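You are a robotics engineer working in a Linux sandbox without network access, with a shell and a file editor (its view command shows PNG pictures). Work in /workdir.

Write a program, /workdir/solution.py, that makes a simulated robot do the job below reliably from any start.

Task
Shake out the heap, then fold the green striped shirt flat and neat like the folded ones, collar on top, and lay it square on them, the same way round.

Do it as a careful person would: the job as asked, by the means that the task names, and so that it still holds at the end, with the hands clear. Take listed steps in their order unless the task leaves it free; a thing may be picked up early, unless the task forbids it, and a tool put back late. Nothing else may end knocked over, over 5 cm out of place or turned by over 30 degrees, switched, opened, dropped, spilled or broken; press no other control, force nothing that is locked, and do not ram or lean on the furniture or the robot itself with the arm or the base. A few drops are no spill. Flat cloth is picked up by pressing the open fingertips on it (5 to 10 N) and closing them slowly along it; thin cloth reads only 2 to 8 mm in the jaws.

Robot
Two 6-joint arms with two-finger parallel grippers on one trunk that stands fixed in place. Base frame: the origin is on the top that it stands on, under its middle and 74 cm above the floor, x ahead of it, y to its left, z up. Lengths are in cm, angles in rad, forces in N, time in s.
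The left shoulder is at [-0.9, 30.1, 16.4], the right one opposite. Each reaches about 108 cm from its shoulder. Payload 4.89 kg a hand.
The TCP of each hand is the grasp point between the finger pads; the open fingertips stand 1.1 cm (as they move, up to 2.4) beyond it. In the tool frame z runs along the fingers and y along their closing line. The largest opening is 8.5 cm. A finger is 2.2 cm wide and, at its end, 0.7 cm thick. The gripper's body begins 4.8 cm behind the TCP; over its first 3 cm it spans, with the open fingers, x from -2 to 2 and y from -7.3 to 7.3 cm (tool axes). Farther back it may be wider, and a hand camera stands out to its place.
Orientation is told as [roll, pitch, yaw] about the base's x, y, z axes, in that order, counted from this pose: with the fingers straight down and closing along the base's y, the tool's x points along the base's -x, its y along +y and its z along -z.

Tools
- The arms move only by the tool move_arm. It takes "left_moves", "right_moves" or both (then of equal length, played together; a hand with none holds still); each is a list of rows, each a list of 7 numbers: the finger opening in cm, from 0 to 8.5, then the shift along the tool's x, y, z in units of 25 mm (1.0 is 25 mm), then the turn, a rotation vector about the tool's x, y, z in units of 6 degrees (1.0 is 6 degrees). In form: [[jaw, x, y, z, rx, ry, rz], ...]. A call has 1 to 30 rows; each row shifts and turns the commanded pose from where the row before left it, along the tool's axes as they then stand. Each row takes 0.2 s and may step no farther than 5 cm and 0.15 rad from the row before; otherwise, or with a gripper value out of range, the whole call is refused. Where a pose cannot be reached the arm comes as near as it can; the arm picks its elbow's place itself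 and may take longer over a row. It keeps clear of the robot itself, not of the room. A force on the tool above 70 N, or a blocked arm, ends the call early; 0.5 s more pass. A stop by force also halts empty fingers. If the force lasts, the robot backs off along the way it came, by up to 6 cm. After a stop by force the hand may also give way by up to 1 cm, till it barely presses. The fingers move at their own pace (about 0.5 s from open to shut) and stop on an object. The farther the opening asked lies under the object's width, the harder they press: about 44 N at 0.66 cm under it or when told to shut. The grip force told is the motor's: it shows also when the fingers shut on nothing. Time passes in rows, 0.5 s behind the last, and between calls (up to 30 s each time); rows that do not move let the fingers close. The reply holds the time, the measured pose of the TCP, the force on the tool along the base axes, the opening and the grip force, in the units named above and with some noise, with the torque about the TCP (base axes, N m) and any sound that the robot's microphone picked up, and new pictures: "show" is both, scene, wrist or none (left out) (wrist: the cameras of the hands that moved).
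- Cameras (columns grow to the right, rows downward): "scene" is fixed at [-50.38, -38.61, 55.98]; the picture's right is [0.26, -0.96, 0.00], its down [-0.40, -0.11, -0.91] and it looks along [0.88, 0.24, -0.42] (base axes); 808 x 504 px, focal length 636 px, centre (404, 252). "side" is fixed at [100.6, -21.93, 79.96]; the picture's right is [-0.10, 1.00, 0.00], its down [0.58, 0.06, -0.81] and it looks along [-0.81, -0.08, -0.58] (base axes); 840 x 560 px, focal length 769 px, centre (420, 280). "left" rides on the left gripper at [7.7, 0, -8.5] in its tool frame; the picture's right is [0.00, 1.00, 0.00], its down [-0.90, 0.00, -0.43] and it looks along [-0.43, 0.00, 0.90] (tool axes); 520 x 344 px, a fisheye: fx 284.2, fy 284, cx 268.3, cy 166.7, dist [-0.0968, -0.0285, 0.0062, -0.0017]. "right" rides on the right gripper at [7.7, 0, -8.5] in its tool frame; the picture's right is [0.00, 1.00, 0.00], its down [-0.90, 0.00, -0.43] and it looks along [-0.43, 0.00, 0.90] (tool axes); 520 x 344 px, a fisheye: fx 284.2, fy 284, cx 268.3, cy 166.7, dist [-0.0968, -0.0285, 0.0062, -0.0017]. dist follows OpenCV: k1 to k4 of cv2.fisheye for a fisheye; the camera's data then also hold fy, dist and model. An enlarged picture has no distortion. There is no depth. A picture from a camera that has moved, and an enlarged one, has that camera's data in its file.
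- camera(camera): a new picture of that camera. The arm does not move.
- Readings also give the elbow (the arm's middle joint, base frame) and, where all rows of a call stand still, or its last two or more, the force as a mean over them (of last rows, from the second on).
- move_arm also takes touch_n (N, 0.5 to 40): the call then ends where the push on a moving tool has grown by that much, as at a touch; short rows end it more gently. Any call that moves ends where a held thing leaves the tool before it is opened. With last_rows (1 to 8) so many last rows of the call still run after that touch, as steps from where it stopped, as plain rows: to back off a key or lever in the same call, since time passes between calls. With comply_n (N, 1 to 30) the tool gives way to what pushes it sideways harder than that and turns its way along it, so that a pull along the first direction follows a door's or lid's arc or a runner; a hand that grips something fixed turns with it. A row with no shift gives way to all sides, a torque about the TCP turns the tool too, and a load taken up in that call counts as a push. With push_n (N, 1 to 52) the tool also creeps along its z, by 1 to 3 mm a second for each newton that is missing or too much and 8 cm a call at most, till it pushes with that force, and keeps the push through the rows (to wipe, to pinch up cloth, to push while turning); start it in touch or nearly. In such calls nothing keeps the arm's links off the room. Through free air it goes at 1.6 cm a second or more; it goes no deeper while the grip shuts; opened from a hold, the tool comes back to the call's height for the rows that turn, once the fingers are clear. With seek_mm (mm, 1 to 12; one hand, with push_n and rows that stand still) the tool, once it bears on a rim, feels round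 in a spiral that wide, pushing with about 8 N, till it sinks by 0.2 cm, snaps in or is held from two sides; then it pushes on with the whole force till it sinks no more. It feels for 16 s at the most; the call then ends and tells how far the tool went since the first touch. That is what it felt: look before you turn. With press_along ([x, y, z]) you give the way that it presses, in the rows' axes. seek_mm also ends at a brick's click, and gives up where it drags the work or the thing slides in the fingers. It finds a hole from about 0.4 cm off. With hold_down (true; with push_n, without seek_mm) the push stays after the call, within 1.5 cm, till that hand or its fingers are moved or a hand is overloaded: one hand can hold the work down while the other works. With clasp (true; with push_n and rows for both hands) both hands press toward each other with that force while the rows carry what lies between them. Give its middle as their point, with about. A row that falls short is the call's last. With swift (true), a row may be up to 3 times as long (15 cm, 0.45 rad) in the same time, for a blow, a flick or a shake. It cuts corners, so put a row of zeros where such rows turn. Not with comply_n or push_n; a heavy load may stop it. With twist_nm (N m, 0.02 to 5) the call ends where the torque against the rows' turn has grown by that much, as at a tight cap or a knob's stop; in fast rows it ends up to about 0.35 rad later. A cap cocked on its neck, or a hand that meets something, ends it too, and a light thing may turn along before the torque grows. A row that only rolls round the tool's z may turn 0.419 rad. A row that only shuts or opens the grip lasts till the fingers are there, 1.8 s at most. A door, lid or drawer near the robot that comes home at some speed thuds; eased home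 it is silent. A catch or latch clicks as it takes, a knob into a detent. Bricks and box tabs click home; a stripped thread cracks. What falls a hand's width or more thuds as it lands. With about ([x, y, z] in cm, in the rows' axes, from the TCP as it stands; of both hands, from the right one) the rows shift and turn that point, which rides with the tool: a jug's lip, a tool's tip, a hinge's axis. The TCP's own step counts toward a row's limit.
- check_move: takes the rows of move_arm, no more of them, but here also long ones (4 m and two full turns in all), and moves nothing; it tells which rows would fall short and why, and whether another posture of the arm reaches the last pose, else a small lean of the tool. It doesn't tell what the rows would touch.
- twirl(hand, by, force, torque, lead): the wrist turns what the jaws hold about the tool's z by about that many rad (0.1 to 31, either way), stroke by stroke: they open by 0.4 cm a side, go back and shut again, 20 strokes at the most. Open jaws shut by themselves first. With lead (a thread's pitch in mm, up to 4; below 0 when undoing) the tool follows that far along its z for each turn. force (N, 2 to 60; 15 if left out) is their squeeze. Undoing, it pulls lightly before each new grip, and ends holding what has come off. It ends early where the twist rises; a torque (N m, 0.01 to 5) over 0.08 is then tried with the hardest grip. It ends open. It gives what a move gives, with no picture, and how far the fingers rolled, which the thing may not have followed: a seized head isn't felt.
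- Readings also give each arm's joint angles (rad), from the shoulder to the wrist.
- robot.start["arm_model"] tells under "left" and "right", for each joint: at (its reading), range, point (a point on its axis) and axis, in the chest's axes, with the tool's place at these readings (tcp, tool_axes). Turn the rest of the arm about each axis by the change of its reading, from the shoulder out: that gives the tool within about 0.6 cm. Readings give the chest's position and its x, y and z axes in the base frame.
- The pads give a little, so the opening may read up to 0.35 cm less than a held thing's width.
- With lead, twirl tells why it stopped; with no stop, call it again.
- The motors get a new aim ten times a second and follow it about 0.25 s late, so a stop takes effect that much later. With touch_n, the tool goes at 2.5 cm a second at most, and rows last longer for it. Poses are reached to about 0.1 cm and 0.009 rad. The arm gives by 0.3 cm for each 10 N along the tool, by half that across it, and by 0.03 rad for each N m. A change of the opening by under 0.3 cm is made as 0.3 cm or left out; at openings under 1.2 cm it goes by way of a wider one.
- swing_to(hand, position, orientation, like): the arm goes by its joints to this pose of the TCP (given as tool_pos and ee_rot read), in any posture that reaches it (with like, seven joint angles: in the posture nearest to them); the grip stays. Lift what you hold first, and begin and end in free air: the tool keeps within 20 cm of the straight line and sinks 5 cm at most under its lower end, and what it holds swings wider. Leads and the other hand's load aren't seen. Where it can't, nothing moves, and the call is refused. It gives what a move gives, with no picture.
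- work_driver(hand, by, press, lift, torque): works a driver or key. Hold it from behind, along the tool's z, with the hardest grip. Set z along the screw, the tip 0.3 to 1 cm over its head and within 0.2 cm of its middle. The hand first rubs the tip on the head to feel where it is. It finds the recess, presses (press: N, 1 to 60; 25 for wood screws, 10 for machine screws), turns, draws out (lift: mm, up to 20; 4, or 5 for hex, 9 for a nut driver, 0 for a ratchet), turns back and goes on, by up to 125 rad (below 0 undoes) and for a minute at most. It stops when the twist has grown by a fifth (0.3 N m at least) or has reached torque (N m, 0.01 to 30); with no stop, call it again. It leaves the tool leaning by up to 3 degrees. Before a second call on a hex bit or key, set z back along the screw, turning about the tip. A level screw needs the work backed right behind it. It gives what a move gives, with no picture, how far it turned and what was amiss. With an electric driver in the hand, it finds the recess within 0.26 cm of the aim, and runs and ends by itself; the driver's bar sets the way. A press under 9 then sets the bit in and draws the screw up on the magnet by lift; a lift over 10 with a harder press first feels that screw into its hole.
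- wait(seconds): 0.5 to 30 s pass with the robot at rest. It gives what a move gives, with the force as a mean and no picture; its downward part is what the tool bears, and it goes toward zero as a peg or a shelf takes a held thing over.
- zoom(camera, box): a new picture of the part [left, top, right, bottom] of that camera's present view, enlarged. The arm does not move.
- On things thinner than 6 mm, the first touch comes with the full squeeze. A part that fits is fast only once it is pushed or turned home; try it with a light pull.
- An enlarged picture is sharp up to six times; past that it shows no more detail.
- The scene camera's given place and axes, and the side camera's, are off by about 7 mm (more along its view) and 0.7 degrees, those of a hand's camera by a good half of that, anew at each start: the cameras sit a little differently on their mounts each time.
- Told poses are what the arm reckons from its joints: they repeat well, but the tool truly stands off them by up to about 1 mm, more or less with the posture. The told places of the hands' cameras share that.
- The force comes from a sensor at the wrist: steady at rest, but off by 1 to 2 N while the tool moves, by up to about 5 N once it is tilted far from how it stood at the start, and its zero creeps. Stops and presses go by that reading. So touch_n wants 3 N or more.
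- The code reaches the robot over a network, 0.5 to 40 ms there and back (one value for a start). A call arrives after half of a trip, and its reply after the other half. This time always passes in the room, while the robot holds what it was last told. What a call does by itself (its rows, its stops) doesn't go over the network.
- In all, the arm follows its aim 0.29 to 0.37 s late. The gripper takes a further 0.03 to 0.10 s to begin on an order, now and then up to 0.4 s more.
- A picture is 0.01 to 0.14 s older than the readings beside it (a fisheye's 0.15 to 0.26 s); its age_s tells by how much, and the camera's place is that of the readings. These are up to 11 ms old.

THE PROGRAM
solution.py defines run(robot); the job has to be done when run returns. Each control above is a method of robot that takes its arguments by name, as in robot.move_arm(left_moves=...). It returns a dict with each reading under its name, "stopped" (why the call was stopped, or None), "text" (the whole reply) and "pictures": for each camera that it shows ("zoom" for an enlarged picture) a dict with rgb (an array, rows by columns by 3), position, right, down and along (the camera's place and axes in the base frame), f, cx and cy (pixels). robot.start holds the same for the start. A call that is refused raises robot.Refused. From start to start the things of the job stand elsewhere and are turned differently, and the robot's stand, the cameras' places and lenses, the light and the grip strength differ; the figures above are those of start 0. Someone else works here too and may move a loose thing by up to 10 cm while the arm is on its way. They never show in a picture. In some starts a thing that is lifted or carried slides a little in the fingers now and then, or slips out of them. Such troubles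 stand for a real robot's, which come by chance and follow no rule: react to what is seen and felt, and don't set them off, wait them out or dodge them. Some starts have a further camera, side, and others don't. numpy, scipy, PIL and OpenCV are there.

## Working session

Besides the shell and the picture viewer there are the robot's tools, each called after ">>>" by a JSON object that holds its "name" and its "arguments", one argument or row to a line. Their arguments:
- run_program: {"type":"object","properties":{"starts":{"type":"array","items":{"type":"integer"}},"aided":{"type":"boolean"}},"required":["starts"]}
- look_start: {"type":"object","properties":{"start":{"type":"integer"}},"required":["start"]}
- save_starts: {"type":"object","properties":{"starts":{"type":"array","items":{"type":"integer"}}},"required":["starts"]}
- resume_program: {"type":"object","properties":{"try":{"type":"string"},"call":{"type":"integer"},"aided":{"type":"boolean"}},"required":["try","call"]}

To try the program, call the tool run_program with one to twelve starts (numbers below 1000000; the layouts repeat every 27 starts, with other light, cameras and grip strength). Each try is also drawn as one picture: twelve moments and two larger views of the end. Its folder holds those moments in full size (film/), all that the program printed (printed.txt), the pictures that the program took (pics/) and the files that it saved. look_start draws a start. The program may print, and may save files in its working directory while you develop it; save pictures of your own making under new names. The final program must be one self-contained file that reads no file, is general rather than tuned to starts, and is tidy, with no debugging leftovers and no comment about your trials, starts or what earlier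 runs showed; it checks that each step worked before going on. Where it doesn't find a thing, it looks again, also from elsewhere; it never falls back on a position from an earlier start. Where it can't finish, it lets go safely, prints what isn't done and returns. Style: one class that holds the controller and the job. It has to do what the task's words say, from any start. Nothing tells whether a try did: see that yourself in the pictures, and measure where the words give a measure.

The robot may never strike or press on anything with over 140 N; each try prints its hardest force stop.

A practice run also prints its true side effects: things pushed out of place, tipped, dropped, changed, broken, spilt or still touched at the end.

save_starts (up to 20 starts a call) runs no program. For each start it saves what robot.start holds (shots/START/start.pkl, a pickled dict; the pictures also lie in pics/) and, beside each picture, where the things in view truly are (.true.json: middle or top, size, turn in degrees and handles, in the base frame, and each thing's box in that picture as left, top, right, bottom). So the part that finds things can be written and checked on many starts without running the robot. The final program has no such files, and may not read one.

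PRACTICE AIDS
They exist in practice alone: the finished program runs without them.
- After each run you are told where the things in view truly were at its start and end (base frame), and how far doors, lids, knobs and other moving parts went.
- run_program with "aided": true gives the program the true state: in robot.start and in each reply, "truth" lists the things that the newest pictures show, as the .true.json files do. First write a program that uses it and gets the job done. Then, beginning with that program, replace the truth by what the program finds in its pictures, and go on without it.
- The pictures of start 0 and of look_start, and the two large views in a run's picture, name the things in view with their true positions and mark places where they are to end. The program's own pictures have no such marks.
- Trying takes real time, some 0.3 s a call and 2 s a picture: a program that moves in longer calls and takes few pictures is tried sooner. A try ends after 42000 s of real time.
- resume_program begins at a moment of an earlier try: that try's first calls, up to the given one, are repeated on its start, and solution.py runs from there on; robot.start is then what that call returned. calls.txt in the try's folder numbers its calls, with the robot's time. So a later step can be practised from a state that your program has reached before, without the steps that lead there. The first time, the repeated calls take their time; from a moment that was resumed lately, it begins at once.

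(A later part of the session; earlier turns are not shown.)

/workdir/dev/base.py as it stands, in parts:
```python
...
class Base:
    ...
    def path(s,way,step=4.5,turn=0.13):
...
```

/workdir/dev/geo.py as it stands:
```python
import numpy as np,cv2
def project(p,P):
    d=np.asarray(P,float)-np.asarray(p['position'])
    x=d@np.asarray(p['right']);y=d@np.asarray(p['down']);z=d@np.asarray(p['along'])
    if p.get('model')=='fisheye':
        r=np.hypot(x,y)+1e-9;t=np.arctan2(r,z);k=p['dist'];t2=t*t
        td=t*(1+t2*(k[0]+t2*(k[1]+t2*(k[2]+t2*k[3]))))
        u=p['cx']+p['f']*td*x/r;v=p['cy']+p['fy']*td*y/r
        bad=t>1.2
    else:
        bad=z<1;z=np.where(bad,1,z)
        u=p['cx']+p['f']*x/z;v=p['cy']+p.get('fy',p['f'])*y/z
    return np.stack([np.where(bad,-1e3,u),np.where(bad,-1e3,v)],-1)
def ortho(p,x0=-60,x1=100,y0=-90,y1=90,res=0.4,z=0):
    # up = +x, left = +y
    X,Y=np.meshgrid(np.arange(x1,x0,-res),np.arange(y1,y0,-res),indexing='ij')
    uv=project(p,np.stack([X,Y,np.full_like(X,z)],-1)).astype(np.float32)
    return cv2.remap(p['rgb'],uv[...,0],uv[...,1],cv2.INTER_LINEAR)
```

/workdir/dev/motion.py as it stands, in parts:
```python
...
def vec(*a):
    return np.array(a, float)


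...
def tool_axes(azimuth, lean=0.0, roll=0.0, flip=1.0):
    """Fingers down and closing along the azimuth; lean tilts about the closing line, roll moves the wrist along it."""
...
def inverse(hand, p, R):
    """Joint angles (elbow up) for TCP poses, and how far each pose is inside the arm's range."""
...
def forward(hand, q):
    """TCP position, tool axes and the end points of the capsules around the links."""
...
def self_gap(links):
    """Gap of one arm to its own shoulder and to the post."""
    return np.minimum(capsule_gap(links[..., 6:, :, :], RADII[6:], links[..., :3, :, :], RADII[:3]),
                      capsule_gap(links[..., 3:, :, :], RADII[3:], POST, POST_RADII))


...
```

View /workdir/dev/m1.jpg

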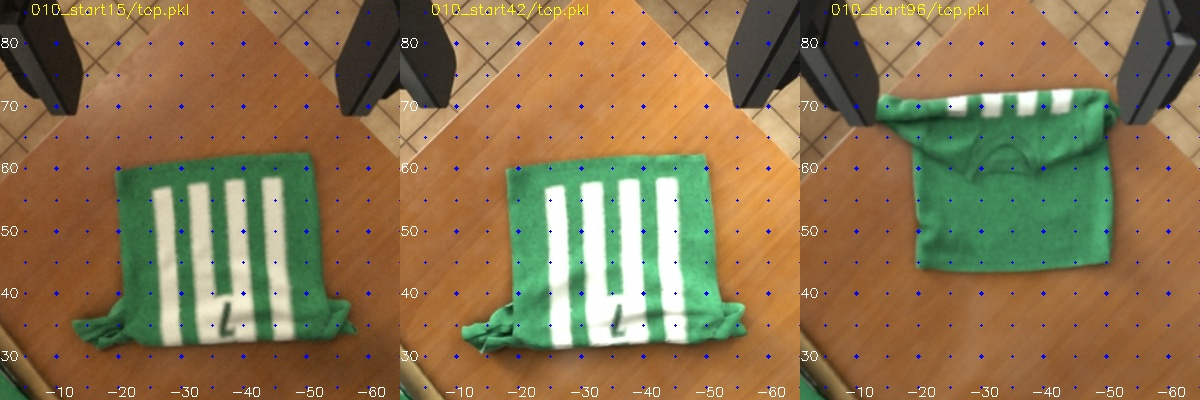

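View /workdir/start0/pics/000_side.png

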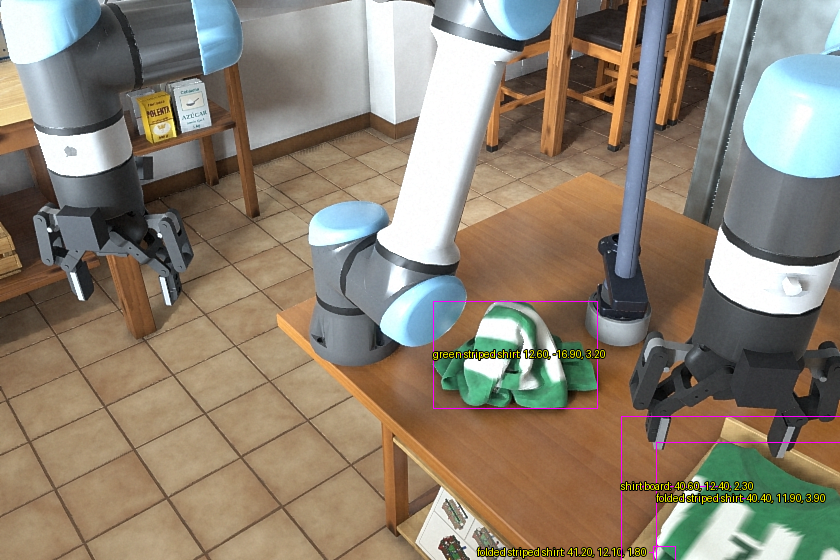

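```bash
cd /workdir; ls runs | grep -E '^00[567]' | tr '\n' ' '; python3 - <<'E'
import sys,pickle,glob; sys.path.insert(0,'dev')
from geo import *
ims=[]
for n in (15,5,12,2,0,18):
    d=glob.glob(f'runs/00[567]_start{n}')[0]
    L=pickle.load(open(d+'/left_fish.pkl','rb'));R=pickle.load(open(d+'/right_fish.pkl','rb'))
    a=ortho(L,-40,100,-80,80,.32,0);b=ortho(R,-40,100,-80,80,.32,0)
    o=np.where((np.arange(a.shape[1])<a.shape[1]//2)[None,:,None],a,b)[...,::-1].copy()
    P=lambda x,y:(int((80-y)/.32),int((100-x)/.32))
    for x in range(-40,100,10):
        for y in range(-80,80,10): cv2.circle(o,P(x,y),1 if x and y else 2,(255,0,0),-1)
    for y in (42,-42): cv2.circle(o,P(6,y),int(8/.32),(0,0,255),1); cv2.circle(o,P(6,y),int(27/.32),(0,255,255),1)
    cv2.putText(o,str(n),(5,20),0,.7,(255,255,255),2); ims.append(o)
cv2.imwrite('dev/m1.jpg',np.vstack([np.hstack(ims[:3]),np.hstack(ims[3:])]))
E
```

```text
005_start0 005_start1 005_start10 005_start11 005_start12 005_start3 005_start4 005_start5 005_start6 005_start7 005_start8 005_start9 006_start13 006_start14 006_start15 006_start16 006_start17 006_start18 006_start19 006_start2 006_start20 006_start21 006_start22 006_start23 007_start24 007_start25 007_start26 
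```

View /workdir/dev/m1.jpg

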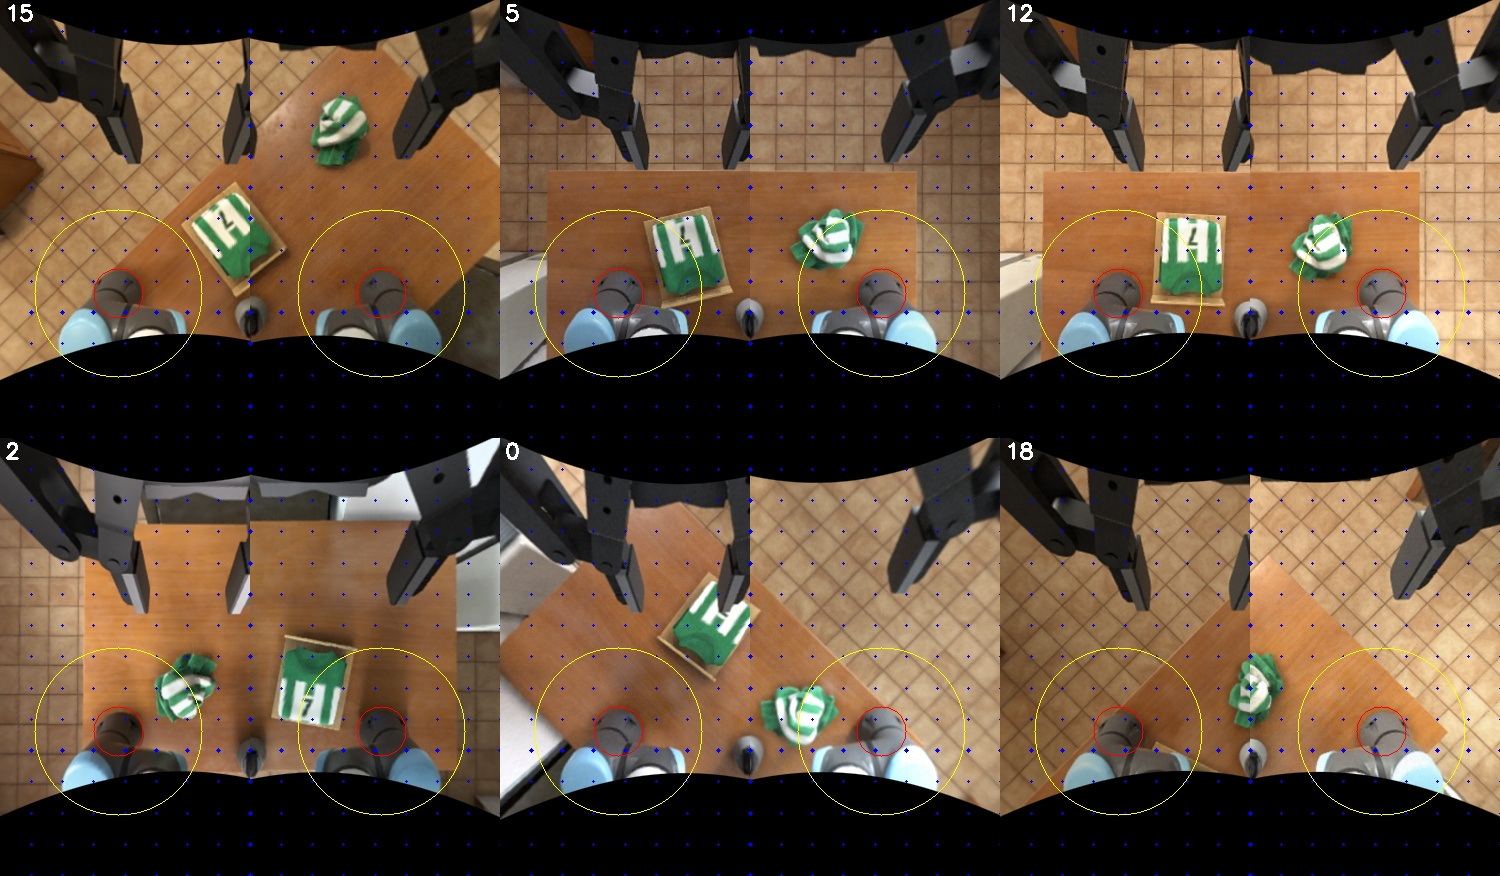

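```bash
cd /workdir; python3 - <<'E'
import sys,json; sys.path.insert(0,'dev')
from motion import *
for n in (5,6,11,12,19,21,23,24,26,0,7,18,20,2,13,17):
    T=json.load(open(f'shots/{n}/pics/000_scene.true.json'))['things']
    print(n,[(t['name'][:7],t['centre'][:2],t.get('yaw',t.get('turn'))) for t in T if not t['name'].startswith('fold')])
# min radius of fingertip from own base for tilt toward base
for z in (0.3,7,15,25,35,45):
    out=[]
    for tilt in (0,15,30,45,60,80):
        best=99
        az=np.radians(np.arange(0,360,15))
        for r in np.arange(34,8,-1.):
            R=tool_axes(az[:,None],np.radians(tilt),0,np.array([1,-1])[None]).reshape(-1,3,3)
            p=vec(6+r,-42,z)-2.4*R[...,2]
            q,g=inverse('right',p,R); L=forward('right',q)[2]; g=np.minimum(g,self_gap(L))
            if (g>0.3).any(): best=r
        out.append(best)
    print(z,out)
E
```

```text
5 [('green s', [24.0, -25.9], None)]
6 [('green s', [29.8, -13.0], None), ('shirt b', [32.1, 24.9], 82.0)]
11 [('green s', [26.9, -17.9], None)]
12 [('green s', [22.0, -23.2], None), ('shirt b', [19.2, 19.3], 87.0)]
19 [('green s', [16.9, -24.0], None)]
21 [('green s', [28.1, -24.4], None)]
23 [('green s', [30.7, -12.3], None), ('shirt b', [29.3, 24.0], 92.0)]
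24 [('green s', [24.9, -23.6], None)]
26 [('green s', [27.4, -11.1], None)]
0 [('green s', [12.6, -16.9], None), ('shirt b', [40.6, 12.4], 53.0)]
7 [('green s', [16.0, -13.5], None), ('shirt b', [44.5, 10.1], 68.0)]
18 [('green s', [20.8, -1.2], None)]
20 [('green s', [26.6, -2.2], None)]
2 [('green s', [21.7, 21.9], None), ('shirt b', [22.5, -20.0], -101.0)]
13 [('green s', [20.8, 19.4], None), ('shirt b', [22.2, -19.5], -97.0)]
17 [('green s', [11.7, 16.4], None)]
0.3 [np.float64(26.0), np.float64(17.0), np.float64(12.0), np.float64(11.0), np.float64(11.0), np.float64(11.0)]
7 [np.float64(22.0), np.float64(16.0), np.float64(12.0), np.float64(11.0), np.float64(11.0), np.float64(11.0)]
15 [np.float64(22.0), np.float64(14.0), np.float64(12.0), np.float64(11.0), np.float64(11.0), np.float64(11.0)]
25 [np.float64(22.0), np.float64(11.0), np.float64(9.0), np.float64(9.0), np.float64(9.0), np.float64(9.0)]
35 [np.float64(21.0), np.float64(12.0), np.float64(9.0), np.float64(9.0), np.float64(9.0), np.float64(9.0)]
45 [np.float64(17.0), np.float64(10.0), np.float64(9.0), np.float64(9.0), np.float64(9.0), np.float64(9.0)]
```

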